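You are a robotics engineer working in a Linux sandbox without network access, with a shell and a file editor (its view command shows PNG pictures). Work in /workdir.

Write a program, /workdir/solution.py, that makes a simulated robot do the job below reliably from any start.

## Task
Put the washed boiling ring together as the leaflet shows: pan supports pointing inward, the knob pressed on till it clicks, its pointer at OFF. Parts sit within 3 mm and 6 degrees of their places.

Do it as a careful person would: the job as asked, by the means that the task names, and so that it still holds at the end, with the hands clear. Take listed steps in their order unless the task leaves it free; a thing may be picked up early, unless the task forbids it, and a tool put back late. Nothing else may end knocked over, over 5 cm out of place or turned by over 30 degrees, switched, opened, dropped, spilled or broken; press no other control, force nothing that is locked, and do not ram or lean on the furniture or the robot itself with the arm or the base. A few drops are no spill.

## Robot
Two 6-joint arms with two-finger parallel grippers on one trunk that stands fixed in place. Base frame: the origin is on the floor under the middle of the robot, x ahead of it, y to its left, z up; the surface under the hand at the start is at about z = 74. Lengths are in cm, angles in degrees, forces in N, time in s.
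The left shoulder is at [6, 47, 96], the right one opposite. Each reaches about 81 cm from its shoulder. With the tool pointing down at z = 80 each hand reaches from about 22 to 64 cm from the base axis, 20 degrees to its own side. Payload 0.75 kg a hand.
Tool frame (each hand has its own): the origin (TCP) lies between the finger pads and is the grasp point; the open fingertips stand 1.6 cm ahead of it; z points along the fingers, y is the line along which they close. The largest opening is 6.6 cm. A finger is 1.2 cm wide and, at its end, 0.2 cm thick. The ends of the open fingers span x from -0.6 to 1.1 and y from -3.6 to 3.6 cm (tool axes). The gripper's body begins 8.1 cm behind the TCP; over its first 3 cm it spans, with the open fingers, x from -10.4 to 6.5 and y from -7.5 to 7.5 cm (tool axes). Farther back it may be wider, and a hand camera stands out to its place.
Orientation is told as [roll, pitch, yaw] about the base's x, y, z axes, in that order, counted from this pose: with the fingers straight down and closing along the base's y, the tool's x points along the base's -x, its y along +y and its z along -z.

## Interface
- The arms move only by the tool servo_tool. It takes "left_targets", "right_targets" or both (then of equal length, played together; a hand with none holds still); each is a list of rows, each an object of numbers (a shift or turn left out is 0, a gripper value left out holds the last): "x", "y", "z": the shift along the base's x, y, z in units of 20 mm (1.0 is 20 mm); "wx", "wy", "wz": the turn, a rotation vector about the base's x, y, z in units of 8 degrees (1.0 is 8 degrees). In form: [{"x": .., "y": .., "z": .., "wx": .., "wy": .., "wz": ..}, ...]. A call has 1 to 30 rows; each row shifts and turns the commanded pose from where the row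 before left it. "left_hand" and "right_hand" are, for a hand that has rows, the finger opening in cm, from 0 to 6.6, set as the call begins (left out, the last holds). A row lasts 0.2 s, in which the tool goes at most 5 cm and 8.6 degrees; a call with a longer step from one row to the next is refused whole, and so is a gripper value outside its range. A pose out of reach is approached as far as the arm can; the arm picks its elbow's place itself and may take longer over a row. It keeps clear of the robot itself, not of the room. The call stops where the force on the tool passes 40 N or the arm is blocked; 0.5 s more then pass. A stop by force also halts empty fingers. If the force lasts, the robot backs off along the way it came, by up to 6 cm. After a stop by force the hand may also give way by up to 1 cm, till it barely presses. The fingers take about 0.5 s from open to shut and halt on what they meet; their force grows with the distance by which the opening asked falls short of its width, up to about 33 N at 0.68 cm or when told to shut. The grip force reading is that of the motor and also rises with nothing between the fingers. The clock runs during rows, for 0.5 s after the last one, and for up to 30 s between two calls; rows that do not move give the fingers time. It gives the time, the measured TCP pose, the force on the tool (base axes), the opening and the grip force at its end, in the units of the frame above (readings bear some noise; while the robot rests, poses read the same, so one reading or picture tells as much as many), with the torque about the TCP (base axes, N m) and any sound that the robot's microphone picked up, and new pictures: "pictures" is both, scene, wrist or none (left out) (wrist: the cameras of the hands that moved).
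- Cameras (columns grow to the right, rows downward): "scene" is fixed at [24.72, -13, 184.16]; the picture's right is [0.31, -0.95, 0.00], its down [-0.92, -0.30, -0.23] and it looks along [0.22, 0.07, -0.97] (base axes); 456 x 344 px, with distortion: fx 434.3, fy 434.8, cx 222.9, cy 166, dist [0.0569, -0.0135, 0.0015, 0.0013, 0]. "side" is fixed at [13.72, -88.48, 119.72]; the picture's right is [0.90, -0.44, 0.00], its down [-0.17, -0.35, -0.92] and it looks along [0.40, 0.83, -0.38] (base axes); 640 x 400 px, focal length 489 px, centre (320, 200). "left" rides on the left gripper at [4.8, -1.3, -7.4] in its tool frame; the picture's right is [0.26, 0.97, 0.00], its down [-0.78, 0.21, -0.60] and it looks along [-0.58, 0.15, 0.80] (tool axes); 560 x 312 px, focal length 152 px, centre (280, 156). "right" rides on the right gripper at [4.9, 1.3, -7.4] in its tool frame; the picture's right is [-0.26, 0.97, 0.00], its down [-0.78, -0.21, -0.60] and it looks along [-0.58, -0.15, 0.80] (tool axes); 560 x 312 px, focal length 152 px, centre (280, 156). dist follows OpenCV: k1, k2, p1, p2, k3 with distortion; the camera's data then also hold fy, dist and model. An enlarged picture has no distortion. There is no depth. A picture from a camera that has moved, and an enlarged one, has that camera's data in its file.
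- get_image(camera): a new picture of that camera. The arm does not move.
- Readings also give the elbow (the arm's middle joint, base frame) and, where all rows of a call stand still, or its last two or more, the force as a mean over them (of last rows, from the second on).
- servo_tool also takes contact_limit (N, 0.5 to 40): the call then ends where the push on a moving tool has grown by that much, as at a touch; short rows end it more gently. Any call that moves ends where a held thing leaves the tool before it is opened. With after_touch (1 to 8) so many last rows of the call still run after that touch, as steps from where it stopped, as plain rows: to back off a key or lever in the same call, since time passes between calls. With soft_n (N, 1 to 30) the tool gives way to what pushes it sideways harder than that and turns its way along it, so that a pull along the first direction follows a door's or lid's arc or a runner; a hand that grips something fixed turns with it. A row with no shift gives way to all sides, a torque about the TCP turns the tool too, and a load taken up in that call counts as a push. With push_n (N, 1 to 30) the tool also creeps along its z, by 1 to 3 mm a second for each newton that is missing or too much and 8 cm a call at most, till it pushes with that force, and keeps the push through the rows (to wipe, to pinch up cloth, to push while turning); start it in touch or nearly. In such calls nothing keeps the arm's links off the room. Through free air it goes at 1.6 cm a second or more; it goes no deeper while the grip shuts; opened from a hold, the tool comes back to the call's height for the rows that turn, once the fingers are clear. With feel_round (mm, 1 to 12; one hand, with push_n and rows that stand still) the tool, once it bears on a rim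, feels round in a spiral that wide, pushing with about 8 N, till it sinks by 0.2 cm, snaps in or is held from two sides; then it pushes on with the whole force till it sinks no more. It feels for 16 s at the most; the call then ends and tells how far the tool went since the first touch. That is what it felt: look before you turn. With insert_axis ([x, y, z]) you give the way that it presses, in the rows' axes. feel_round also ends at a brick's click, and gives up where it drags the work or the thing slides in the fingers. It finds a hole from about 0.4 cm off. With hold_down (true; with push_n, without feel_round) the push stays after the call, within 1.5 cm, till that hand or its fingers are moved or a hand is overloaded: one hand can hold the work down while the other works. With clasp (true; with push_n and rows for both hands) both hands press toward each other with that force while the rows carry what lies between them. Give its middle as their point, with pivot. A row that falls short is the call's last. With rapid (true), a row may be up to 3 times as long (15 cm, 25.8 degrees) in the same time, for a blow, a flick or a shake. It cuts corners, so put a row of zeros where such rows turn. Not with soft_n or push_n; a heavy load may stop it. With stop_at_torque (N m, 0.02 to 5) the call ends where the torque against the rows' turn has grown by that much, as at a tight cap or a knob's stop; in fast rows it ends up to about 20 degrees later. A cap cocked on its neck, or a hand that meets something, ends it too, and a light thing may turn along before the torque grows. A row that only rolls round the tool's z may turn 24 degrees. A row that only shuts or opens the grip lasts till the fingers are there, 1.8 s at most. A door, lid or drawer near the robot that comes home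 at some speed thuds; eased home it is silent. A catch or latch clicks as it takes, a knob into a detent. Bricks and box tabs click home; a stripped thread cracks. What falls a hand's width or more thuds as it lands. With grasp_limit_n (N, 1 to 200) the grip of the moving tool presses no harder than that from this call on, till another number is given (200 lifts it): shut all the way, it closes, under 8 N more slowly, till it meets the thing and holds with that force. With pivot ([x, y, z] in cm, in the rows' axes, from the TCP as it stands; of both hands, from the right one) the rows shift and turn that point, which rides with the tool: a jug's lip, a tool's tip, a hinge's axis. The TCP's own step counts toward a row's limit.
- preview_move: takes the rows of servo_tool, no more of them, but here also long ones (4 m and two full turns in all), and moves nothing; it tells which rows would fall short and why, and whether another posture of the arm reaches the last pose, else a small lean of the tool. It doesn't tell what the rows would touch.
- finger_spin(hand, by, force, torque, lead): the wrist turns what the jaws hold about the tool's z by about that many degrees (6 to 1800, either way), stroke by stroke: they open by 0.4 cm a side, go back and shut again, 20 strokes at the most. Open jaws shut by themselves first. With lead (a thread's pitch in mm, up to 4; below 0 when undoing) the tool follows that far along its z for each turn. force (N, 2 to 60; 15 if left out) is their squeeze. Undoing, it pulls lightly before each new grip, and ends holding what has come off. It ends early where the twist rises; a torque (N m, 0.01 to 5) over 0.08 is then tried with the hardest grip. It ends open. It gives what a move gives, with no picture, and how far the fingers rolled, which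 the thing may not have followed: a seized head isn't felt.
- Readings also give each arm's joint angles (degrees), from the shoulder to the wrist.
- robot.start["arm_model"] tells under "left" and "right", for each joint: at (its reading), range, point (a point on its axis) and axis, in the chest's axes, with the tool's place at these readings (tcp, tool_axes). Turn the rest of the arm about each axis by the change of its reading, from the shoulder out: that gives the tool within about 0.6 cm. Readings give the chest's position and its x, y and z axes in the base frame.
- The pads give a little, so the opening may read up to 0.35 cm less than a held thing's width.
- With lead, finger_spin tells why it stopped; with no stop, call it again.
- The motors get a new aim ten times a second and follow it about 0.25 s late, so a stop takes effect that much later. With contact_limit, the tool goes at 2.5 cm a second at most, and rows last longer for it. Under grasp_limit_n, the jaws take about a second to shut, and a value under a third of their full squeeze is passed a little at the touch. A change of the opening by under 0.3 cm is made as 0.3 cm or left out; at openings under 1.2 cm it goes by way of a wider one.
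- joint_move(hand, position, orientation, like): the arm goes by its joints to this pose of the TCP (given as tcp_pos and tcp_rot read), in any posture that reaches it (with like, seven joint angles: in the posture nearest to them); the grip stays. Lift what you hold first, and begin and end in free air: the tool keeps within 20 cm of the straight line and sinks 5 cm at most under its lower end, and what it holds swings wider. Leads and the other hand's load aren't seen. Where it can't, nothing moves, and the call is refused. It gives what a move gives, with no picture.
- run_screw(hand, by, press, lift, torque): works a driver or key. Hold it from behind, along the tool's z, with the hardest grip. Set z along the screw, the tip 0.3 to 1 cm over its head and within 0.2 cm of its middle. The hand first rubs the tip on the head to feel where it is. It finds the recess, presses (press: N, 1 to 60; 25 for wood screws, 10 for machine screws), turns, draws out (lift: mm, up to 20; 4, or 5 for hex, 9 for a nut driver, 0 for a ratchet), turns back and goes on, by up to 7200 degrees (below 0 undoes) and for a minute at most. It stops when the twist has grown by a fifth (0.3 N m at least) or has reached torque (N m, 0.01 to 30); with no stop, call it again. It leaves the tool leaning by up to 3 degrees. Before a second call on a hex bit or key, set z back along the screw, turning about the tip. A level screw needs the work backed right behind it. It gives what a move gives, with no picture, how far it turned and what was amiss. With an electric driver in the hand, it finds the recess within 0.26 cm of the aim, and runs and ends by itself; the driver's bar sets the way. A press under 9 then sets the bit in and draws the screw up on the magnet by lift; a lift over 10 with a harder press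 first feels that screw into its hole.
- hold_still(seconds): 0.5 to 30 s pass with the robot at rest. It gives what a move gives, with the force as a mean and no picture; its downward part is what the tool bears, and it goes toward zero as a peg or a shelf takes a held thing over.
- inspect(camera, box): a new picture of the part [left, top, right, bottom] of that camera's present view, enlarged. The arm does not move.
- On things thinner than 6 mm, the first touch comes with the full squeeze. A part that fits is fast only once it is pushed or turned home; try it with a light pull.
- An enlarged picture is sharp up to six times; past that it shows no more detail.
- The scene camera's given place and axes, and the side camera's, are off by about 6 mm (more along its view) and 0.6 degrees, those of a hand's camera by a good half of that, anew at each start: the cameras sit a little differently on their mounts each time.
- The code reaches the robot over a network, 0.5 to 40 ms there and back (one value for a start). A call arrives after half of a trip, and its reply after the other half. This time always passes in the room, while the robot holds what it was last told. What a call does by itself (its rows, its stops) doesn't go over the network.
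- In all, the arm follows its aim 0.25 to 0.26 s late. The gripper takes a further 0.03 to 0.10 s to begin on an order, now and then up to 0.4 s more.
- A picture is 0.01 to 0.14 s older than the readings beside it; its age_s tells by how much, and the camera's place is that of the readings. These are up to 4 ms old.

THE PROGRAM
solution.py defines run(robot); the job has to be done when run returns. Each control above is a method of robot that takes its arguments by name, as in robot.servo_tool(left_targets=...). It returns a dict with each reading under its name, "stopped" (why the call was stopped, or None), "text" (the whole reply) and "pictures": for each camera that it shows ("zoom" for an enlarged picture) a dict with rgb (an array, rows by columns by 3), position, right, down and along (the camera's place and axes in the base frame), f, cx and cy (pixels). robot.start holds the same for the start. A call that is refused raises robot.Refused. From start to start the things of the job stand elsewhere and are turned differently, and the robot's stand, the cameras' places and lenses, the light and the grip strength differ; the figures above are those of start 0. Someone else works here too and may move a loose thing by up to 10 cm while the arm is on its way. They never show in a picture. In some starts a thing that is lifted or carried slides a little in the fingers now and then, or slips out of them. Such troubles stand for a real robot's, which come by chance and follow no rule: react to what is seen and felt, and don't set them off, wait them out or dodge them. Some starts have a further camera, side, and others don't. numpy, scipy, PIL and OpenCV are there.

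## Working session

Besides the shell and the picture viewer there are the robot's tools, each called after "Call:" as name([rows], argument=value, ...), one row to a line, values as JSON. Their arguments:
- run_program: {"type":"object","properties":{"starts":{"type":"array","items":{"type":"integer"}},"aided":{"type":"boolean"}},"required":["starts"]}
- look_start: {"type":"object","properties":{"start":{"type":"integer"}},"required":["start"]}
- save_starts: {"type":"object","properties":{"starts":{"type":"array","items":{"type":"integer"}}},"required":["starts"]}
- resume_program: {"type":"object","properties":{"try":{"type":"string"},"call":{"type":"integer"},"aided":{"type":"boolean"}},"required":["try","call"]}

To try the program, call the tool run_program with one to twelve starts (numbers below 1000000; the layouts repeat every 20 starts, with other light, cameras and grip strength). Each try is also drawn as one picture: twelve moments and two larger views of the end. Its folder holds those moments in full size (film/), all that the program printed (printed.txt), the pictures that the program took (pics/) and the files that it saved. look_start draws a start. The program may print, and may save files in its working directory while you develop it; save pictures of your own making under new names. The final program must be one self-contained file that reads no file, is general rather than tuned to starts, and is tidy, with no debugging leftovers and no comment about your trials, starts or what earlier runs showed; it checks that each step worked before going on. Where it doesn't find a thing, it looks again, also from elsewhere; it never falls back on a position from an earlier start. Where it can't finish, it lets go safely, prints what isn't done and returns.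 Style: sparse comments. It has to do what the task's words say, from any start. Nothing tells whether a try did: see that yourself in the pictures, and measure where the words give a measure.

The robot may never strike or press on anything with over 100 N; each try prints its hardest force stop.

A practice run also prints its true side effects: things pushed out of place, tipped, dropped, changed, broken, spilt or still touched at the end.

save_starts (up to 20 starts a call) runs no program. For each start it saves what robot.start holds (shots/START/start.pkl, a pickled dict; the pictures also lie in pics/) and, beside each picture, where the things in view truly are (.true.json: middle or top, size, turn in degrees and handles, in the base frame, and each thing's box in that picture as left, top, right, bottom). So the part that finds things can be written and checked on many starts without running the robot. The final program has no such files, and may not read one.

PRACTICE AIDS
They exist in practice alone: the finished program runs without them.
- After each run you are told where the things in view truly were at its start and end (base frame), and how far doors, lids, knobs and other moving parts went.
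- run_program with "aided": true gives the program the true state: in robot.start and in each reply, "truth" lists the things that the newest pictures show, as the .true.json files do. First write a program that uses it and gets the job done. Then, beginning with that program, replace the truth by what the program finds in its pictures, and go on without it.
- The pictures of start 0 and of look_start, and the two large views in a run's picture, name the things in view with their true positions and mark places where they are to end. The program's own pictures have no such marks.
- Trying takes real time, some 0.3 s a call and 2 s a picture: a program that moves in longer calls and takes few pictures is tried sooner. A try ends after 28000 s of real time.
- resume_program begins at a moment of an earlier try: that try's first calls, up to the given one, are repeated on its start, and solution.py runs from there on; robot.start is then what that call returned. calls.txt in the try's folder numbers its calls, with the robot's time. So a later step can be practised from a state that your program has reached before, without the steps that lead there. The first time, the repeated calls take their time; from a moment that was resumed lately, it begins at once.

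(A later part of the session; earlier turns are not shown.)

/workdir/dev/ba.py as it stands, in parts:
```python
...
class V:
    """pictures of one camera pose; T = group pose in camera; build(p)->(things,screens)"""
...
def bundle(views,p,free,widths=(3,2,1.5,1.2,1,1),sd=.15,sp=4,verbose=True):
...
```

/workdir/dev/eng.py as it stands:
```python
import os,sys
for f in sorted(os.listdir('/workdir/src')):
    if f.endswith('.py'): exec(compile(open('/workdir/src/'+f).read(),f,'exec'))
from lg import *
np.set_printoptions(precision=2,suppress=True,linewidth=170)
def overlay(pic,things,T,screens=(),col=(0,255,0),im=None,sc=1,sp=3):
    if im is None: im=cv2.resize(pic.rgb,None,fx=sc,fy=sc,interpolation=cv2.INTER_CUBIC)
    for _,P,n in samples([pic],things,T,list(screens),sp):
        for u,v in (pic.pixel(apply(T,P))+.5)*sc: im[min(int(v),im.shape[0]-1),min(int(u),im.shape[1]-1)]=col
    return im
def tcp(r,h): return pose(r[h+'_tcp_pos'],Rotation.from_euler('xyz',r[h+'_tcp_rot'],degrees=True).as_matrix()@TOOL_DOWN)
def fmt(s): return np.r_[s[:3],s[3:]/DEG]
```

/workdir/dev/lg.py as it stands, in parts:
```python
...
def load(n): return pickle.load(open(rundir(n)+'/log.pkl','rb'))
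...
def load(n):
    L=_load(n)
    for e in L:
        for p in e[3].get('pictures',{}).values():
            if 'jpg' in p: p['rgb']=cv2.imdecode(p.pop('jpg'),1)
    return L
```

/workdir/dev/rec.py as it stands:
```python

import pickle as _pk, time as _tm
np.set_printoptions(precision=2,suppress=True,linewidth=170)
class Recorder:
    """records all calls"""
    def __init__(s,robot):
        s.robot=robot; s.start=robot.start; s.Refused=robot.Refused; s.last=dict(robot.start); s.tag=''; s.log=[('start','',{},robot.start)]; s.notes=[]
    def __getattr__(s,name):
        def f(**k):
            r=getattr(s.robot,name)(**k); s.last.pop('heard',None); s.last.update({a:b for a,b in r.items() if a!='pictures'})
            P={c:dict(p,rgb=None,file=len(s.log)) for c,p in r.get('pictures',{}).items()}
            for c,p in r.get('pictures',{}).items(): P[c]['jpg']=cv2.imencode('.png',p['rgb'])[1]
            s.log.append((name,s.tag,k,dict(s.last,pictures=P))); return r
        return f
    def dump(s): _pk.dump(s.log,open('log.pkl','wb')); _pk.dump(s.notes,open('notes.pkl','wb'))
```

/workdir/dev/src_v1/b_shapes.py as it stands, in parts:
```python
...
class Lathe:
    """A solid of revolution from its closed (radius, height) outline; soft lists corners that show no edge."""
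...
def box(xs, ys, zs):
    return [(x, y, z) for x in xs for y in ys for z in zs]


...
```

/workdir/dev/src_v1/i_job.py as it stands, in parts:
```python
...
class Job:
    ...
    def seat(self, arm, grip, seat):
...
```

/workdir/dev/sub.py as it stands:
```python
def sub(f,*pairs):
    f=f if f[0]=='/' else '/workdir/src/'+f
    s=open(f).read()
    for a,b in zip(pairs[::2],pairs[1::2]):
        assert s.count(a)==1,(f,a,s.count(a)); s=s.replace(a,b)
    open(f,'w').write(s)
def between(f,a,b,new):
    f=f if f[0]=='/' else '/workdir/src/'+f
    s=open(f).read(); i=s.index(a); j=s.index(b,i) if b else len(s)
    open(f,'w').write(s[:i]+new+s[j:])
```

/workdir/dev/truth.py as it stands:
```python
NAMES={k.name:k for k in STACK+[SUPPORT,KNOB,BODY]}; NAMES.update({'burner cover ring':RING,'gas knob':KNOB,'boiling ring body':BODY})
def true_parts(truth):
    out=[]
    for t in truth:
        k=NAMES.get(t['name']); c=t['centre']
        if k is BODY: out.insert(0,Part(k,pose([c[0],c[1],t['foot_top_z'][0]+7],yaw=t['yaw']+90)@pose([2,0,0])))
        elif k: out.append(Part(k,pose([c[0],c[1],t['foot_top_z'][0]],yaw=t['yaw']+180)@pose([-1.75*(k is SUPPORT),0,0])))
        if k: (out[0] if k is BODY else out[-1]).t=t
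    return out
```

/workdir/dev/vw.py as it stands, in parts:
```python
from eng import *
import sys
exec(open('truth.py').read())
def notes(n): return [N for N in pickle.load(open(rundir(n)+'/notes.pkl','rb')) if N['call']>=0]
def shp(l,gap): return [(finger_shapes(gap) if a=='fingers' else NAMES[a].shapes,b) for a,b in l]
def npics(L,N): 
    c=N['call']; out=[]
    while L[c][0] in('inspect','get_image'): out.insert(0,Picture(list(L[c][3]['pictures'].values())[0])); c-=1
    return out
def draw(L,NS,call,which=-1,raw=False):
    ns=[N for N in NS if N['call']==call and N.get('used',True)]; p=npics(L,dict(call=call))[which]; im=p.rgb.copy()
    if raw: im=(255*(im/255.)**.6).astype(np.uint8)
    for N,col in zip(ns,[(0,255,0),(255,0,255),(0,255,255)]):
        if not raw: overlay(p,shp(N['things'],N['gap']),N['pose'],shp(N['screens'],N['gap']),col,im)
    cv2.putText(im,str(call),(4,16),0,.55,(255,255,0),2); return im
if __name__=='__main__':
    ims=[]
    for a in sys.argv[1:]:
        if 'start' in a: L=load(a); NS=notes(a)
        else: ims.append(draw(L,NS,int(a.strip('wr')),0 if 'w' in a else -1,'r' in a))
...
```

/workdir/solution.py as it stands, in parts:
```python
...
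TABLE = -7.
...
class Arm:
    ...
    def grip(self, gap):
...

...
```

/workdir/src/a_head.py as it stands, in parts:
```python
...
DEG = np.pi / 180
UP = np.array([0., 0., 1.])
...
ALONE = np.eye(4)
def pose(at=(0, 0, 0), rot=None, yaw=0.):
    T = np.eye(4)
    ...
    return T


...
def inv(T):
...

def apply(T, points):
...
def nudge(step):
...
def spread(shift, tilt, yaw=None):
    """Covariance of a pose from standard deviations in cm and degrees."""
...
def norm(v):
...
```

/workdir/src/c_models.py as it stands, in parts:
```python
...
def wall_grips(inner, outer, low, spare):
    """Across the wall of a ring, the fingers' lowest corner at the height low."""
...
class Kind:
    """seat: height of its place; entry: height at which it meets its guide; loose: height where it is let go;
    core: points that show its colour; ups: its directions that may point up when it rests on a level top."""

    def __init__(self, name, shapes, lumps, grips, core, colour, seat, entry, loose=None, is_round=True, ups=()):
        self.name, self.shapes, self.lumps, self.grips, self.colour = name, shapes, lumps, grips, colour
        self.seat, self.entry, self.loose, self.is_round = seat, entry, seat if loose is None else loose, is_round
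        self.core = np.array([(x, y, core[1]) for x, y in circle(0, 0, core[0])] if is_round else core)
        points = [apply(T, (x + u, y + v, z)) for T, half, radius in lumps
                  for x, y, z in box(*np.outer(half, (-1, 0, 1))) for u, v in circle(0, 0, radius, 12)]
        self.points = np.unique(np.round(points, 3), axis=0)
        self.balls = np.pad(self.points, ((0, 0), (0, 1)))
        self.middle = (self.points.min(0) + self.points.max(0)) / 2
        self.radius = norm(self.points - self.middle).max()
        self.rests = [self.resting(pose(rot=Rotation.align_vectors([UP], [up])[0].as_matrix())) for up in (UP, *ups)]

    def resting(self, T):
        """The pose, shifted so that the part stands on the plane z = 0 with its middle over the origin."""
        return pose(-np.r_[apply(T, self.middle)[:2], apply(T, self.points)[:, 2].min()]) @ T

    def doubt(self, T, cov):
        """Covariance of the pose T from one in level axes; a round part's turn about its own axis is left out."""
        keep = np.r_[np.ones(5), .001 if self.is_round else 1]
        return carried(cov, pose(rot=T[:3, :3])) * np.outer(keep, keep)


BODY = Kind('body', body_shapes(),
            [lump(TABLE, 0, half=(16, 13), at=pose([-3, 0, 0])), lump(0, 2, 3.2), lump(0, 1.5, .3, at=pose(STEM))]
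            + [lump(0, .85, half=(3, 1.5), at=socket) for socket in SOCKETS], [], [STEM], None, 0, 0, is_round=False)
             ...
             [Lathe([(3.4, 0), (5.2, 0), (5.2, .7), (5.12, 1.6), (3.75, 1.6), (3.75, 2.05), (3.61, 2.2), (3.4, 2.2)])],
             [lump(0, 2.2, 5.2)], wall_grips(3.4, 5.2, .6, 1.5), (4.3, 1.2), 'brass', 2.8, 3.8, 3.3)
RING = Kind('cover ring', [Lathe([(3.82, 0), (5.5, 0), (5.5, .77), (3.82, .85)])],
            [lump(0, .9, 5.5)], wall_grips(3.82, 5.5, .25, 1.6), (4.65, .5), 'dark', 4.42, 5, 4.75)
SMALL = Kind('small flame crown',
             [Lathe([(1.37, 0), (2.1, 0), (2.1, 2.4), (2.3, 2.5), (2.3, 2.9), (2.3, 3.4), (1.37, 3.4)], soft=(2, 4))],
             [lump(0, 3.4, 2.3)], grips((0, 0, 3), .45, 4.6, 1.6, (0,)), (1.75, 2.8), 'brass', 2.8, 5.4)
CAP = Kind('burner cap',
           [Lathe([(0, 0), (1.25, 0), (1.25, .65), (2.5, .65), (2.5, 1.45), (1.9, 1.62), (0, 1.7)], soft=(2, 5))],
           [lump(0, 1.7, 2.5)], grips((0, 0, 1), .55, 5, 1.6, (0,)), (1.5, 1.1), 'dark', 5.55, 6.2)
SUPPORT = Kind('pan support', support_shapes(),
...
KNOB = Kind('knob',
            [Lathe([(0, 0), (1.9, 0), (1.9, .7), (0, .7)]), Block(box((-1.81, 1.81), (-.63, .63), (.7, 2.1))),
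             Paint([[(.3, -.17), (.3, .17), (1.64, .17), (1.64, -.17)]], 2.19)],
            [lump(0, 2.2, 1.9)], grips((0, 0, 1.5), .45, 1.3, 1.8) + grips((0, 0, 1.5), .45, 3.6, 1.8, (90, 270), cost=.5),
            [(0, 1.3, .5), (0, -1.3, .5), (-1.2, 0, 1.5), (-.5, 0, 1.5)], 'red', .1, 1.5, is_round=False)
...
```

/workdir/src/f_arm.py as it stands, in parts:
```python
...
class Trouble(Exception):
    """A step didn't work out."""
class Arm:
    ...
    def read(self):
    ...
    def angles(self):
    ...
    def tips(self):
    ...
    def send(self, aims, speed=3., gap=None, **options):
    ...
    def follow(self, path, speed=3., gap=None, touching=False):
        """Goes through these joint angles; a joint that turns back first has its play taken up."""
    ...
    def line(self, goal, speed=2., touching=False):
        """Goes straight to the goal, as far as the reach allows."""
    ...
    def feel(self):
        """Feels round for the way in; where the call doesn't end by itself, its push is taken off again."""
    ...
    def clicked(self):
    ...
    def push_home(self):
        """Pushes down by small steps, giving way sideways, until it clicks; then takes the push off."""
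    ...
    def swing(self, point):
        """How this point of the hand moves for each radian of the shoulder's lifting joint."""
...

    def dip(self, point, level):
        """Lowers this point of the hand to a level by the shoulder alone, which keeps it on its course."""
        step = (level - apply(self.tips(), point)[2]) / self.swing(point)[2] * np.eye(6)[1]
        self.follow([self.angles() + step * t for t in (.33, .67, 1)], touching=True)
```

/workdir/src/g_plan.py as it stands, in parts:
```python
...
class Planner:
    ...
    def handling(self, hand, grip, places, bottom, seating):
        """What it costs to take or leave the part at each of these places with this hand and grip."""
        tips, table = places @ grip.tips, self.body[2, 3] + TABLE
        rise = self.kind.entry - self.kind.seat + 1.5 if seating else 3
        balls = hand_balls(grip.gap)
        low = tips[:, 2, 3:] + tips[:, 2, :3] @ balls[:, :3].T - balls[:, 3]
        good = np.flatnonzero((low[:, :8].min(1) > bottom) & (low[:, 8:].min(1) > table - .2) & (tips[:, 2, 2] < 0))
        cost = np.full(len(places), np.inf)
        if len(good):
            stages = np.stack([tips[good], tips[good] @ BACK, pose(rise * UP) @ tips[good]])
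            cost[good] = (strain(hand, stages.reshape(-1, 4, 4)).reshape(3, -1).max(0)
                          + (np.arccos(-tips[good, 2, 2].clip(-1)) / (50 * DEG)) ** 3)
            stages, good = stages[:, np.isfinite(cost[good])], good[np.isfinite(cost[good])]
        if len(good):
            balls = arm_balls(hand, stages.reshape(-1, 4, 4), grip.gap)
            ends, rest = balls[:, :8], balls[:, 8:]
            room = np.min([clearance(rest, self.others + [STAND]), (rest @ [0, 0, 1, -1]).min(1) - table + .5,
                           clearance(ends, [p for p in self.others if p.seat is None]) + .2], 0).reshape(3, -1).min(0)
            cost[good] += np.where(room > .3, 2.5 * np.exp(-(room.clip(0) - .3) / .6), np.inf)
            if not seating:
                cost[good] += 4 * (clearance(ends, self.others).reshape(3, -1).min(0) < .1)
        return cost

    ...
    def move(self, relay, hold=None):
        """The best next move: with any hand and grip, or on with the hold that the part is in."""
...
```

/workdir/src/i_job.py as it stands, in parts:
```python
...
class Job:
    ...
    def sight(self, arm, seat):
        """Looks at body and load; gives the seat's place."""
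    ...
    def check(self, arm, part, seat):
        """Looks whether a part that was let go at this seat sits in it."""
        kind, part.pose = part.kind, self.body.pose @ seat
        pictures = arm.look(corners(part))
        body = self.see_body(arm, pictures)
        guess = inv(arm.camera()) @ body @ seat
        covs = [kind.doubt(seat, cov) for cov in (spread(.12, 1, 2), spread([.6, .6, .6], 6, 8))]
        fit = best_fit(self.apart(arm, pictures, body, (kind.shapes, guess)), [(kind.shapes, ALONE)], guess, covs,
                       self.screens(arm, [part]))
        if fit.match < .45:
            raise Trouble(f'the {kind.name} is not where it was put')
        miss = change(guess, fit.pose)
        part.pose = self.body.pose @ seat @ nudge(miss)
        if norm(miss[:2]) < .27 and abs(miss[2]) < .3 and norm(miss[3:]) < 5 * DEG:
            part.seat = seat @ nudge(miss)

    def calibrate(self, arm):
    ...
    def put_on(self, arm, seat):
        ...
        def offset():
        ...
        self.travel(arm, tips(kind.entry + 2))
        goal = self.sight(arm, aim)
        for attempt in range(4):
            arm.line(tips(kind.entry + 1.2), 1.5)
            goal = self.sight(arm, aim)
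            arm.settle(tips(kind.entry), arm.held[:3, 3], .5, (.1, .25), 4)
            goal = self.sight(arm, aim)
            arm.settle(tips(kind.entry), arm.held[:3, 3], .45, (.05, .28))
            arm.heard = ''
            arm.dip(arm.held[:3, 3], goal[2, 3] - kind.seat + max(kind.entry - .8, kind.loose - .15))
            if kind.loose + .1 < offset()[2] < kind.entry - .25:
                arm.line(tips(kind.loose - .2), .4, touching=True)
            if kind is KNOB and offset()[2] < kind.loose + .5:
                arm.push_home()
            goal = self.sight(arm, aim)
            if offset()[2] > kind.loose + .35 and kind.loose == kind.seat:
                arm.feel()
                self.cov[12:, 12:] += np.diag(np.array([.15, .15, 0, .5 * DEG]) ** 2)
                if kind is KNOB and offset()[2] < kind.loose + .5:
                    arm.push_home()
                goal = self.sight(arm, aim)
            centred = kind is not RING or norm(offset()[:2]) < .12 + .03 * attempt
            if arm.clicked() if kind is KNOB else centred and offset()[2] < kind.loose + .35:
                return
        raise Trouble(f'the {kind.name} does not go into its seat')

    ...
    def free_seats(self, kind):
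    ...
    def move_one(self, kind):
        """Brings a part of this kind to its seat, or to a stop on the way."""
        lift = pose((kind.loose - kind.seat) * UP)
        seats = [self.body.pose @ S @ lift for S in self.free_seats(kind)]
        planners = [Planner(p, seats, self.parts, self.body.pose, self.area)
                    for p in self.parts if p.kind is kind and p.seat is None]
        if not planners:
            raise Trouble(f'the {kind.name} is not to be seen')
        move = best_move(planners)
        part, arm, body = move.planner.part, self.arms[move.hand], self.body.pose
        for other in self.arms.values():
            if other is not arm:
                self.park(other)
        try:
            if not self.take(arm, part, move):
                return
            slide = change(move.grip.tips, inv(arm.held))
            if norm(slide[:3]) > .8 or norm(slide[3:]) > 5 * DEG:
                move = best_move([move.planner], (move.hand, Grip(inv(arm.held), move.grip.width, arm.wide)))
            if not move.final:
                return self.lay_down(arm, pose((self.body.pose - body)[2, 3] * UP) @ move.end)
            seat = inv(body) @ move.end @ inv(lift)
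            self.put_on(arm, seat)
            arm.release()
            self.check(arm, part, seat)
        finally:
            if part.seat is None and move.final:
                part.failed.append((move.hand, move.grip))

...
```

```bash
cd /workdir/dev; cat > cap1.py <<'E'
from vw import *
from ba import V,bundle
def cap(p): return [Lathe([(0,0),(p['r0'],0),(p['r0'],p['z0']),(p['r1'],p['z0']),(p['r2'],p['z1']),(p['r3'],p['z2']),(0,1.7)],soft=(2,5))]
views=[]
for s in (0,2,3,4,5):
    n=f'023_start{s}'; L=load(n); NS=notes(n)
    for N in NS:
        if N['used'] and len(N['things'])==1 and N['things'][0][0]=='burner cap' and N['count']>150:
            pics=npics(L,N)
            body=[M for M in NS if M['call']==N['call'] and M['used'] and M['things'][0][0]=='body']
            tp=true_parts(L[N['call']][3]['truth']); c=[t for t in tp if t.kind is CAP][0]; sm=[t for t in tp if t.kind is SMALL]
            scr=shp(N['screens'],N['gap'])
            if body:
                M=body[0]; seat=[b for a,b in M['things'] if a=='small flame crown'][0]
                B=[t for t in tp if t.kind is BODY][0].pose
                # true cap relative to true small crown, carried by the fitted small crown
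                rel=inv(B)[:3,:3]@(np.array(c.t['centre'])-[*sm[0].t['centre'][:2],B[2,3]])
                mid=apply(M['pose'],rel+[*seat[:2,3],0]); T=N['pose'].copy(); T[:3,3]=mid-T[:3,2]*.85
                e=inv(N['pose'])[:3,:3]@(N['pose'][:3,3]-T[:3,3]); eye=inv(N['pose'])[:3,3]; u=-eye[:2]/norm(eye[:2])
                print(s,N['call'],'away %.2f side %.2f z %.2f'%(e[:2]@u,np.cross(u,e[:2]),e[2]),'eye',eye)
                v=V(pics,N['pose'],lambda p,scr=scr:([(cap(p),ALONE)],scr),spread(.012,1,.01)); v.T0=T; views.append(v)
            else: views.append(V(pics,N['pose'],lambda p,scr=scr:([(cap(p),ALONE)],scr),spread(.3,1,.01)))
            del pics
p=dict(r0=1.25,z0=.65,r1=2.5,r2=2.5,z1=1.45,r3=1.9,z2=1.62)
p=bundle(views,p,['z0','r1','r2','z1'],widths=(3,3,2,2,1.5,1.2,1,1))
E
python cap1.py 2>&1 | grep -v Warn | tail -45
```

```text
  print(s,N['call'],'away %.2f side %.2f z %.2f'%(e[:2]@u,np.cross(u,e[:2]),e[2]),'eye',eye)
0 325 away 0.09 side 0.04 z 0.15 eye [-7.63 -1.6   4.8 ]
0 330 away 0.14 side 0.05 z 0.08 eye [-7.64 -1.59  4.81]
0 338 away -0.03 side 0.02 z 0.08 eye [-7.62 -1.59  4.83]
0 346 away -0.09 side -0.00 z 0.04 eye [-9.6  -1.5   8.08]
2 318 away 0.25 side -0.11 z 0.09 eye [-7.74 -1.58  6.53]
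2 322 away 0.16 side -0.01 z 0.06 eye [-7.73 -1.57  6.56]
2 326 away 0.22 side -0.01 z -0.03 eye [-7.73 -1.56  6.57]
2 338 away 0.17 side -0.01 z -0.01 eye [-7.74 -1.57  6.55]
2 346 away 0.09 side -0.02 z 0.11 eye [-9.25 -1.3  10.3 ]
3 316 away -0.01 side 0.09 z -0.02 eye [-6.95 -1.25  6.02]
3 320 away 0.06 side 0.09 z 0.07 eye [-6.93 -1.25  6.  ]
3 326 away 0.03 side 0.00 z 0.02 eye [-6.93 -1.26  6.01]
3 332 away 0.06 side 0.04 z -0.02 eye [-6.93 -1.26  6.02]
3 337 away -0.00 side 0.03 z -0.02 eye [-6.82 -1.27  6.01]
3 345 away -0.03 side -0.00 z 0.11 eye [-9.6  -0.98  8.87]
4 374 away 0.07 side 0.00 z -0.02 eye [-7.74 -1.28  7.4 ]
4 378 away 0.05 side -0.07 z 0.04 eye [-7.73 -1.27  7.39]
4 384 away -0.04 side 0.02 z -0.03 eye [-7.72 -1.28  7.39]
4 389 away -0.12 side 0.11 z 0.01 eye [-7.7  -1.28  7.36]
4 397 away -0.15 side 0.07 z -0.01 eye [-8.9  -1.04 11.39]
5 312 away 0.08 side 0.08 z -0.03 eye [-7.79 -1.41  6.19]
5 316 away 0.03 side 0.01 z 0.05 eye [-7.77 -1.41  6.19]
5 320 away 0.08 side 0.11 z -0.01 eye [-7.78 -1.41  6.2 ]
5 325 away 0.03 side 0.07 z -0.07 eye [-7.73 -1.42  6.27]
5 333 away -0.14 side 0.08 z -0.03 eye [-9.2  -1.33  9.57]
match [0.9  0.81 0.88 0.83 0.84 0.97 0.89 0.94 0.77 0.92 0.89 0.94 0.98 0.92 0.89 0.78 0.87 0.9  0.87 0.91 0.96 0.94 0.94 0.92 0.88 0.92 0.89 0.88 0.96 0.98 0.86 0.83 0.92
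 0.89 0.94 0.96]
z0=0.740(3) r1=2.515(1) r2=2.509(1) z1=1.491(3)
```

```bash
cd /workdir/dev; cat > e1.py <<'E'
exec(open('/workdir/dev/sub.py').read())
sub('c_models.py',
'''    """seat: height of its place; entry: height at which it meets its guide; loose: height where it is let go;
    core: points that show its colour; ups: its directions that may point up when it rests on a level top."""

    def __init__(self, name, shapes, lumps, grips, core, colour, seat, entry, loose=None, is_round=True, ups=()):
        self.name, self.shapes, self.lumps, self.grips, self.colour = name, shapes, lumps, grips, colour
        self.seat, self.entry, self.loose, self.is_round = seat, entry, seat if loose is None else loose, is_round
''','''    """core: points that show its colour; seat: height of its place; entry: height at which it meets its guide;
    ledge: whether a fingertip comes down on that guide; ups: its directions that may point up when it lies."""

    def __init__(self, name, shapes, lumps, grips, core, colour, seat, entry, ledge=False, is_round=True, ups=()):
        self.name, self.shapes, self.lumps, self.grips, self.colour = name, shapes, lumps, grips, colour
        self.seat, self.entry, self.ledge, self.is_round = seat, entry, ledge, is_round
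''',
'''    def doubt(self, T, cov):''','''    def let_go(self, held):
        """The height down to which the hand can bring the part."""
        return self.entry + .05 - apply(inv(held), box((-.5, .5), (0,), (0,)))[:, 2].min() if self.ledge else self.seat

    def doubt(self, T, cov):''',
"wall_grips(3.4, 5.2, .6, 1.5), (4.3, 1.2), 'brass', 2.8, 3.8, 3.3)","wall_grips(3.4, 5.2, .75, 1.5), (4.3, 1.2), 'brass', 2.8, 3.8, ledge=True)",
"'dark', 4.42, 5, 4.75)","'dark', 4.42, 5, ledge=True)",
"(1.25, .65), (2.5, .65), (2.5, 1.45), (1.9, 1.62)","(1.25, .72), (2.5, .72), (2.5, 1.48), (1.9, 1.63)",
"'dark', 5.55, 6.2)","'dark', 5.5, 6.2)")
between('f_arm.py','    def dip(self','ZZZZ','')if 0 else None
s=open('/workdir/src/f_arm.py').read(); i=s.index('    def dip(self')
open('/workdir/src/f_arm.py','w').write(s[:i]+'''    def dip(self, point, level, beyond=.8):
        """Lowers this point of the hand to a level by the shoulder alone, which keeps it on its course."""
        start, rate = self.angles(), np.eye(6)[1] / self.swing(point)[2]
        step = (level - apply(self.tips(), point)[2]) * rate
        self.follow([start + step * t for t in (.33, .67, 1)], touching=True)
        for _ in range(3):
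            short = min(apply(self.tips(), point)[2] - level, beyond, .45)
            if short > .12:
                self.send([self.aim - short * rate] * 2)
                beyond -= short
''')
between('i_job.py','''            arm.heard = \'\'
''','''        raise Trouble(f'the {kind.name} does not go into its seat')''','''            arm.heard, end = '', max(kind.let_go(arm.held), kind.seat)
            level = end if kind.ledge else max(end - .1, kind.entry - .8)
            arm.dip(arm.held[:3, 3], goal[2, 3] - kind.seat + level, .6 if kind.ledge else .9)
            if end + .1 < offset()[2] < kind.entry - .3 and not kind.ledge:
                arm.line(tips(end - .2), .4, touching=True)
            if kind is KNOB and offset()[2] < end + .5:
                arm.push_home()
            goal = self.sight(arm, aim)
            # Feeling round shifts what lies loose under the guide, so there it is the last resort.
            if offset()[2] > end + .35 and not kind.ledge and (attempt > 1 or not guide):
                arm.feel()
                self.cov[12:, 12:] += np.diag(np.array([.15, .15, 0, .5 * DEG]) ** 2)
                if kind is KNOB and offset()[2] < end + .5:
                    arm.push_home()
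                goal = self.sight(arm, aim)
            centred = end < kind.entry - .4 or norm(offset()[:2]) < .12 + .03 * attempt
            if arm.clicked() if kind is KNOB else centred and offset()[2] < end + .35:
                return
''')
sub('i_job.py','''        lift = pose((kind.loose - kind.seat) * UP)
        seats = [self.body.pose @ S @ lift for S in self.free_seats(kind)]
''','''        seats = [self.body.pose @ S for S in self.free_seats(kind)]
''',"seat = inv(body) @ move.end @ inv(lift)","seat = inv(body) @ move.end",
'''        if norm(miss[:2]) < .27 and abs(miss[2]) < .3 and norm(miss[3:]) < 5 * DEG:
            part.seat = seat @ nudge(miss)
''','''        foot = apply(nudge(miss), kind.points[kind.points[:, 2] == 0])
        if norm(miss[:2]) < .5 and abs(foot[:, 2]).max() < .5 and norm(miss[3:]) < 7 * DEG:
            part.seat = seat @ pose([*miss[:2] * kind.is_round, 0])
''')
E
cat sub.py; python e1.py; grep -n "loose" ../src/*.py ../dev/dbg.py; sed -n '/def put_on/,/def lay_down/p' ../src/i_job.py; cat pl.py
```

```text
def sub(f,*pairs):
    f=f if f[0]=='/' else '/workdir/src/'+f
    s=open(f).read()
    for a,b in zip(pairs[::2],pairs[1::2]):
        assert s.count(a)==1,(f,a,s.count(a)); s=s.replace(a,b)
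    open(f,'w').write(s)
def between(f,a,b,new):
    f=f if f[0]=='/' else '/workdir/src/'+f
    s=open(f).read(); i=s.index(a); j=s.index(b,i) if b else len(s)
    open(f,'w').write(s[:i]+new+s[j:])
../src/i_job.py:179:        """Finds the body and the loose parts anew."""
../src/i_job.py:296:            # Feeling round shifts what lies loose under the guide, so there it is the last resort.
    def put_on(self, arm, seat):
        """Lowers the load into its seat, feeling for the way in where it catches."""
        kind = arm.load.kind
        guide = [p.seat for p in self.seated() if p.kind is GUIDES.get(kind)]
        aim = pose([*guide[0][:2, 3], 0]) @ seat if guide else seat

        def tips(height):
            return goal @ pose((height - kind.seat) * UP) @ inv(arm.held)

        def offset():
            return (inv(goal) @ arm.tips() @ arm.held)[:3, 3] + kind.seat * UP

        goal = self.body.pose @ aim
        self.travel(arm, tips(kind.entry + 2))
        goal = self.sight(arm, aim)
        for attempt in range(4):
            arm.line(tips(kind.entry + 1.2), 1.5)
            goal = self.sight(arm, aim)
            arm.settle(tips(kind.entry), arm.held[:3, 3], .5, (.1, .25), 4)
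            goal = self.sight(arm, aim)
            arm.settle(tips(kind.entry), arm.held[:3, 3], .45, (.05, .28))
            arm.heard, end = '', max(kind.let_go(arm.held), kind.seat)
            level = end if kind.ledge else max(end - .1, kind.entry - .8)
            arm.dip(arm.held[:3, 3], goal[2, 3] - kind.seat + level, .6 if kind.ledge else .9)
            if end + .1 < offset()[2] < kind.entry - .3 and not kind.ledge:
                arm.line(tips(end - .2), .4, touching=True)
            if kind is KNOB and offset()[2] < end + .5:
                arm.push_home()
            goal = self.sight(arm, aim)
            # Feeling round shifts what lies loose under the guide, so there it is the last resort.
            if offset()[2] > end + .35 and not kind.ledge and (attempt > 1 or not guide):
                arm.feel()
                self.cov[12:, 12:] += np.diag(np.array([.15, .15, 0, .5 * DEG]) ** 2)
                if kind is KNOB and offset()[2] < end + .5:
                    arm.push_home()
                goal = self.sight(arm, aim)
            centred = end < kind.entry - .4 or norm(offset()[:2]) < .12 + .03 * attempt
            if arm.clicked() if kind is KNOB else centred and offset()[2] < end + .35:
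                return
        raise Trouble(f'the {kind.name} does not go into its seat')

    def lay_down(self, arm, place):
from eng import *
import json,time,sys
exec(open('truth.py').read())
def lean(g): return round(np.arccos(-g.tips[2,2])/DEG*(1 if g.tips[2,0]>0 else -1))
def hull(parts): return ConvexHull(np.vstack([apply(p.pose,p.kind.points)[:,:2] for p in parts])).equations
def finish(kind,parts,B,socks,area,line):
    for it in range(4):
        seats=socks if kind is SUPPORT else [B@pose(STEM,yaw=90)] if kind is KNOB else [B@pose(kind.loose*UP)]
        pl=[Planner(p,seats,parts,B,area) for p in parts if p.kind is kind and p.seat is None]
        m=min((p.move(False) for p in pl),key=lambda m:m.cost)
        if m.cost>DETOUR+.5: m=min((p.move(True) for p in pl),key=lambda m:m.cost)
        p=m.planner.part
        if not np.isfinite(m.cost): line.append(f'{kind.name[-5:]}:FAIL {p.pose[:2,3].round()} {yaw_of(p.pose):.0f}'); p.seat=1; return
        line.append(f"{kind.name.split()[0][:3]+kind.name.split()[-1][:1]}:{m.hand[0]}{lean(m.grip)}{'e' if m.grip.width==4.4 else ''}({m.cost:.1f})"+(str(np.round(change(ALONE,m.turn)[3::2]/DEG).astype(int)) if kind is SUPPORT and norm(m.turn-ALONE).max()>0 else '')+('' if m.final else '>')); p.pose=m.end
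        if m.final:
            p.seat=1; socks[:]=[S for S in socks if norm(S[:3,3]-m.end[:3,3])>1]; return
    line.append('LOOP')
def start(s):
    parts=true_parts(json.load(open(f'/workdir/shots/{s}/pics/000_scene.true.json'))['things']); parts[0].seat=np.eye(4); return parts,parts[0].pose
if __name__=='__main__':
  for s in map(int,sys.argv[1:]):
    parts,B=start(s); area=hull(parts)
    line=[]; t0=time.time(); socks=[B@S for S in SOCKETS]
    for kind in STACK+[SUPPORT]*4+[KNOB]: finish(kind,parts,B,socks,area,line)
    print(s,B[:2,3].round(),round(B[2,3],1),round(yaw_of(B)),' '.join(line),round(time.time()-t0),flush=True)
```

```bash
cd /workdir/dev; cat > e2.py <<'E'
exec(open('/workdir/dev/sub.py').read())
sub('i_job.py',"centred and offset()[2] < end + .35:","centred and offset()[2] < end + .3:","if offset()[2] > end + .35 and not","if offset()[2] > end + .3 and not")
sub('/workdir/dev/pl.py','kind.loose','kind.seat')
E
python e2.py; (python pl.py 0 1 2 3 4 5 6 7 8 9 > /tmp/p1.txt 2>&1 &  python pl.py 10 11 12 13 14 15 16 17 18 19 > /tmp/p2.txt 2>&1; wait); cat /tmp/p1.txt /tmp/p2.txt
```

```text
Still running in the background as job /tmp/bash_jobs.1000/820606b7425d (pid 5919).
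```

```bash
cat /tmp/p1.txt /tmp/p2.txt; uptime; top -bn1 | head -12
```

```text
0 [47. -9.] 81.0 1 drid:l28(1.3) burh:l-35(1.4) larc:r14(2.5) covr:r-7(0.5) smac:l-35(2.0) burc:l-35(1.8) pans:r-7(0.2) pans:r7(0.8) pans:r-21(1.1) pans:r-35(4.7)[-10  15] knok:r-14(0.3) 23
1 [49. 11.] 81.0 1 drid:l0(0.1) burh:l-14(0.1) larc:l-28(3.0) covr:r-42(4.3) smac:l-14(0.3) burc:l-28(0.7) pans:r-21(0.3) pans:r-21(2.2)> pans:l-7(0.2) pans:r-45e(2.4) pans:r-39e(4.0)> pans:l-28(1.2) knok:r-21(0.8) 64
2 [52.  1.] 81.0 -3 drid:l7(0.5) burh:l-28(0.5) larc:r-28(3.0) covr:r-28(1.8) smac:l-28(1.0) burc:l-28(0.7) pans:r-14(0.2) pans:r-39e(1.9) pans:r40e(1.9) pans:r0(3.9)> pans:l-39e(2.0) knok:r14(0.6) 23
3 [52.  2.] 81.0 2 drid:l-7(0.4) burh:l-28(0.5) larc:r-28(3.2) covr:r-28(2.0) smac:l-28(0.9) burc:l-28(0.7) pans:r-14(0.2) pans:r-39e(1.9) pans:r40e(2.1) pans:r0(3.9)> pans:l-39e(2.0) knok:r14(0.5) 46
4 [49.  3.] 81.0 -2 drid:l0(0.2) burh:l-21(0.3) larc:r-28(2.8) covr:r-21(1.4) smac:l-21(0.8) burc:l-21(0.5) pans:r-7(0.2) pans:r-7(1.9)> pans:l-14(0.1) pans:r-7(3.7)> pans:r-39e(1.9) pans:r0(3.8)> pans:l33e(1.8) knok:r-14(0.2) 84
5 [52.  1.] 81.0 -1 drid:l-14(0.5) burh:l-28(0.6) larc:r-28(3.0) covr:r-28(2.0) smac:l-28(1.0) burc:l-28(0.8) pans:r-7(0.2) pans:r-39e(1.9) pans:r0(2.3)> pans:l-21(0.2) pans:r0(3.9)> pans:l-39e(2.0) knok:r-21(0.4) 50
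6 [50.  2.] 81.0 3 drid:l-7(0.2) burh:l-21(0.4) larc:r-28(2.9) covr:r-28(1.7) smac:l-21(0.7) burc:l-28(0.7) pans:r-14(0.2) pans:r-39e(1.8) pans:r33e(2.0) pans:r0(4.1)> pans:l-39e(2.1) knok:r-14(0.2) 61
7 [48. 12.] 81.0 0 drid:l0(0.1) burh:l-7(0.1) larc:l-14(4.6) covr:r-42(4.8) smac:l-7(0.2) burc:l-21(0.4) pans:r-21(0.3) pans:l-28(1.0) pans:r-45e(2.1) pans:r-7(2.1)> pans:l-14(0.2) knok:r-21(3.2)> knok:r-21(0.9) 57
8 [46.  1.] 81.0 4 drid:l0(0.1) burh:l-21(0.2) larc:r-21(2.6) covr:r-14(0.9) smac:l-35(1.6) burc:l-21(0.4) pans:r-7(0.2) pans:r33e(2.0) pans:r-7(3.6)> pans:r33e(1.9) pans:r0(5.4)> pans:l-39e(2.2) knok:r-7(0.3) 56
9 [51. 11.] 81.0 -4 drid:l0(0.1) burh:l-14(0.1) larc:l-21(2.6) covr:r-14(5.0)> covr:l-28(2.7) smac:l-14(0.3) burc:l-21(0.4) pans:r-21(0.5) pans:r-7(2.2)> pans:l-21(0.4) pans:r-45e(2.1) pans:r-7(3.3)> pans:l-35(1.6) knok:r-28(1.4) 66
10 [49.  6.] 81.0 2 drid:l0(0.1) burh:l-14(0.1) larc:r-35(3.6) covr:r-28(2.6) smac:l-14(0.4) burc:l-14(0.3) pans:r-14(0.2) pans:r-14(2.1)> pans:l-7(0.3) pans:r-7(3.6)> pans:r-39e(1.9) pans:r-21(4.1)> pans:l33e(1.9) knok:r-14(0.3) 77
11 [48. 11.] 81.0 -4 drid:l0(0.1) burh:l-7(0.1) larc:l-21(2.9) covr:r-14(3.5)> covr:l-21(1.2) smac:l-14(0.4) burc:l-14(0.3) pans:r-21(0.3) pans:r-7(2.2)> pans:l-14(0.3) pans:r-14(2.7)> pans:l-28(1.0) pans:r-49(5.7)> pans:l-35(1.1) knok:r-21(1.0) 73
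12 [48. 22.] 81.0 0 drid:l0(0.1) burh:l0(0.0) larc:l-14(2.3) covr:r-35(5.4)> covr:l-7(0.5) smac:l0(0.3) burc:l-21(0.4) pans:r-42(1.7) pans:l-28(2.4) pans:l-35(1.4) pans:r-42(12.4)[-20 -45]> pans:l-14(0.1) knok:r-28(2.3)> knok:l0(0.2) 57
13 [51.  2.] 81.0 -3 drid:l-7(0.3) burh:l-21(0.4) larc:r-28(2.9) covr:r-28(1.7) smac:l-28(0.9) burc:l-35(1.3) pans:r-14(0.2) pans:r-14(2.0)> pans:l-14(0.2) pans:r-7(3.6)> pans:r-39e(1.9) pans:r0(4.0)> pans:l33e(1.9) knok:r-14(0.3) 86
14 [47.  1.] 81.0 -3 drid:l0(0.2) burh:l-21(0.2) larc:r-21(2.6) covr:r-21(1.0) smac:l-21(0.5) burc:l-21(0.5) pans:r-7(0.2) pans:r-14(2.1)> pans:l-14(0.2) pans:r-39e(2.7) pans:r-7(4.1)> pans:l33e(2.0) knok:r14(0.9) 88
15 [53. -8.] 81.0 0 drid:r-28(1.5) burh:l-49(2.6) larc:r-14(2.6) covr:r-14(0.7) smac:l-21(2.3)> smac:r-21(0.5) burc:l-21(2.5)> burc:r-21(0.5) pans:r-7(0.2) pans:r33e(1.8) pans:r-7(2.2)> pans:l-21(0.3) pans:r-42(4.1) knok:r7(0.4) 46
16 [53. 12.] 81.0 3 drid:l0(0.1) burh:l-14(0.1) larc:l-28(2.7) covr:r-28(5.5)> covr:l-28(1.8) smac:l-14(0.4) burc:l-35(1.9) pans:r-28(0.7) pans:r-7(2.1)> pans:l-21(0.3) pans:r-7(3.9)> pans:l-42(2.2) pans:r-45e(5.5)> pans:l40e(2.4) knok:r-28(3.5)> knok:l-7(0.2) 89
17 [50.  2.] 81.0 -1 drid:l0(0.2) burh:l-21(0.3) larc:r-28(2.8) covr:r-28(1.7) smac:l-21(0.7) burc:l-28(0.7) pans:r-14(0.2) pans:r-21(2.3)> pans:l-7(0.2) pans:r-7(3.6)> pans:r-39e(1.9) pans:r-14(4.4)> pans:l-39e(1.9) knok:r-14(0.3) 72
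 08:05:08 up  6:22,  0 users,  load average: 1.43, 1.87, 1.13
top - 08:05:08 up  6:22,  0 users,  load average: 1.43, 1.87, 1.13
Tasks: 84 total, 2 running, 82 sleep, 0 d-sleep, 0 stopped, 0 zombie
%Cpu(s): 85.4 us,  2.4 sy,  0.0 ni, 12.2 id,  0.0 wa,  0.0 hi,  0.0 si,  0.0 st 
MiB Mem :   3984.7 total,   3408.0 free,    436.6 used,    368.3 buff/cache     
MiB Swap:      0.0 total,      0.0 free,      0.0 used.   3548.1 avail Mem 

  PID USER      PR  NI    VIRT    RES    SHR S  %CPU  %MEM     TIME+ COMMAND
 5925 agent     20   0  504496 138360  44512 R 170.5   3.4  10:36.32 python3.13
    1 root      10 -10   65912  13584   9976 S   0.0   0.3   0:56.43 process_a+
    2 root      20   0       0      0      0 S   0.0   0.0   0:00.00 kthreadd
    3 root      20   0       0      0      0 S   0.0   0.0   0:00.00 pool_work+
    4 root       0 -20       0      0      0 I   0.0   0.0   0:00.00 kworker/R+
```

```bash
cd /workdir; grep -h "TAKE large\|TAKE cover" runs/023_start*/dbg.txt | cut -c1-100; tail -2 /tmp/p2.txt
```

```text
TAKE large flame crown right lean 14 w 1.8 cost 1.6 at [33.26 -29.24 74.13] tilt 0.7 yaw 0.0 #145 t=
TAKE cover ring right lean -7 w 1.7 cost 0.3 at [57.99 -30.75 74.15] tilt 0.6 yaw 0.0 #188 t=288
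TAKE large flame crown left lean -21 w 1.8 cost 2.6 at [35.35 -10.18 74.07] tilt 0.1 yaw 0.0 #179 t=
TAKE large flame crown left lean -7 w 1.8 cost 1.5 at [46.60 32.78 73.94] tilt 0.3 yaw -0.0 #511 t=7
TAKE large flame crown left lean -7 w 1.8 cost 1.5 at [46.88 30.07 74.04] tilt 0.1 yaw -0.0 #527 t=7
TAKE large flame crown left lean -7 w 1.8 cost 1.5 at [46.88 30.08 74.03] tilt 0.1 yaw -0.0 #599 t=8
TAKE large flame crown left lean -7 w 1.8 cost 1.5 at [46.37 32.78 74.08] tilt 0.1 yaw 0.0 #661 t=95
TAKE large flame crown right lean 28 w 1.8 cost 2.5 at [34.75 -20.38 73.99] tilt 0.6 yaw -0.0 #140 t
TAKE cover ring right lean -28 w 1.7 cost 1.5 at [55.95 -20.27 74.19] tilt 0.7 yaw -0.0 #193 t=298
TAKE large flame crown right lean -28 w 1.8 cost 2.8 at [35.32 -18.74 74.09] tilt 0.6 yaw -0.0 #152 
TAKE cover ring right lean -28 w 1.7 cost 1.7 at [57.40 -19.13 74.21] tilt 0.8 yaw 0.0 #200 t=317
TAKE large flame crown right lean 21 w 1.8 cost 2.2 at [34.30 -20.56 74.10] tilt 0.1 yaw -0.0 #141 t
TAKE cover ring right lean -21 w 1.7 cost 1.2 at [58.19 -20.39 73.92] tilt 0.5 yaw -0.0 #190 t=282
TAKE large flame crown right lean 21 w 1.8 cost 2.7 at [33.88 -19.95 74.00] tilt 0.6 yaw 0.0 #145 t=
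TAKE cover ring right lean -28 w 1.7 cost 1.8 at [55.35 -20.25 74.08] tilt 0.6 yaw 0.0 #189 t=297
17 [50.  2.] 81.0 -1 drid:l0(0.2) burh:l-21(0.3) larc:r-28(2.8) covr:r-28(1.7) smac:l-21(0.7) burc:l-28(0.7) pans:r-14(0.2) pans:r-21(2.3)> pans:l-7(0.2) pans:r-7(3.6)> pans:r-39e(1.9) pans:r-14(4.4)> pans:l-39e(1.9) knok:r-14(0.3) 72
18 [48. 16.] 81.0 0 drid:l0(0.1) burh:l-7(0.0) larc:l-7(2.8) covr:r14(4.7)> covr:l0(0.9) smac:l-21(0.5) burc:l-7(0.2) pans:r-28(0.5) pans:l-28(0.8) pans:r-7(1.9)> pans:l-14(0.1) pans:r-42(8.3)[-10 -30]> pans:l0(0.5) knok:r-21(2.1)> knok:l14(0.3) 39
```

```bash
cd /workdir/dev; cat > e3.py <<'E'
exec(open('/workdir/dev/sub.py').read())
sub('g_plan.py',"        tips, table = places @ grip.tips, self.body[2, 3] + TABLE\n","        tips, table = pose(.35 * (seating and self.kind.ledge) * UP) @ places @ grip.tips, self.body[2, 3] + TABLE\n")
E
python e3.py; cat /tmp/p2.txt | tail -1; pkill -f pl.py; ./mk.sh rec.py truth.py dbg.py; python -c "
import ast;ast.parse(open('/workdir/solution.py').read())"
```

```text
19 [49. -9.] 81.0 -2 drid:l28(1.5) burh:l-42(1.6) larc:r-14(2.4) covr:r-7(0.5) smac:l-42(2.2) burc:l-42(2.3) pans:r-7(0.2) pans:r33e(1.9) pans:r33e(1.8) pans:r-35(1.6) knok:r7(0.9) 10
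```

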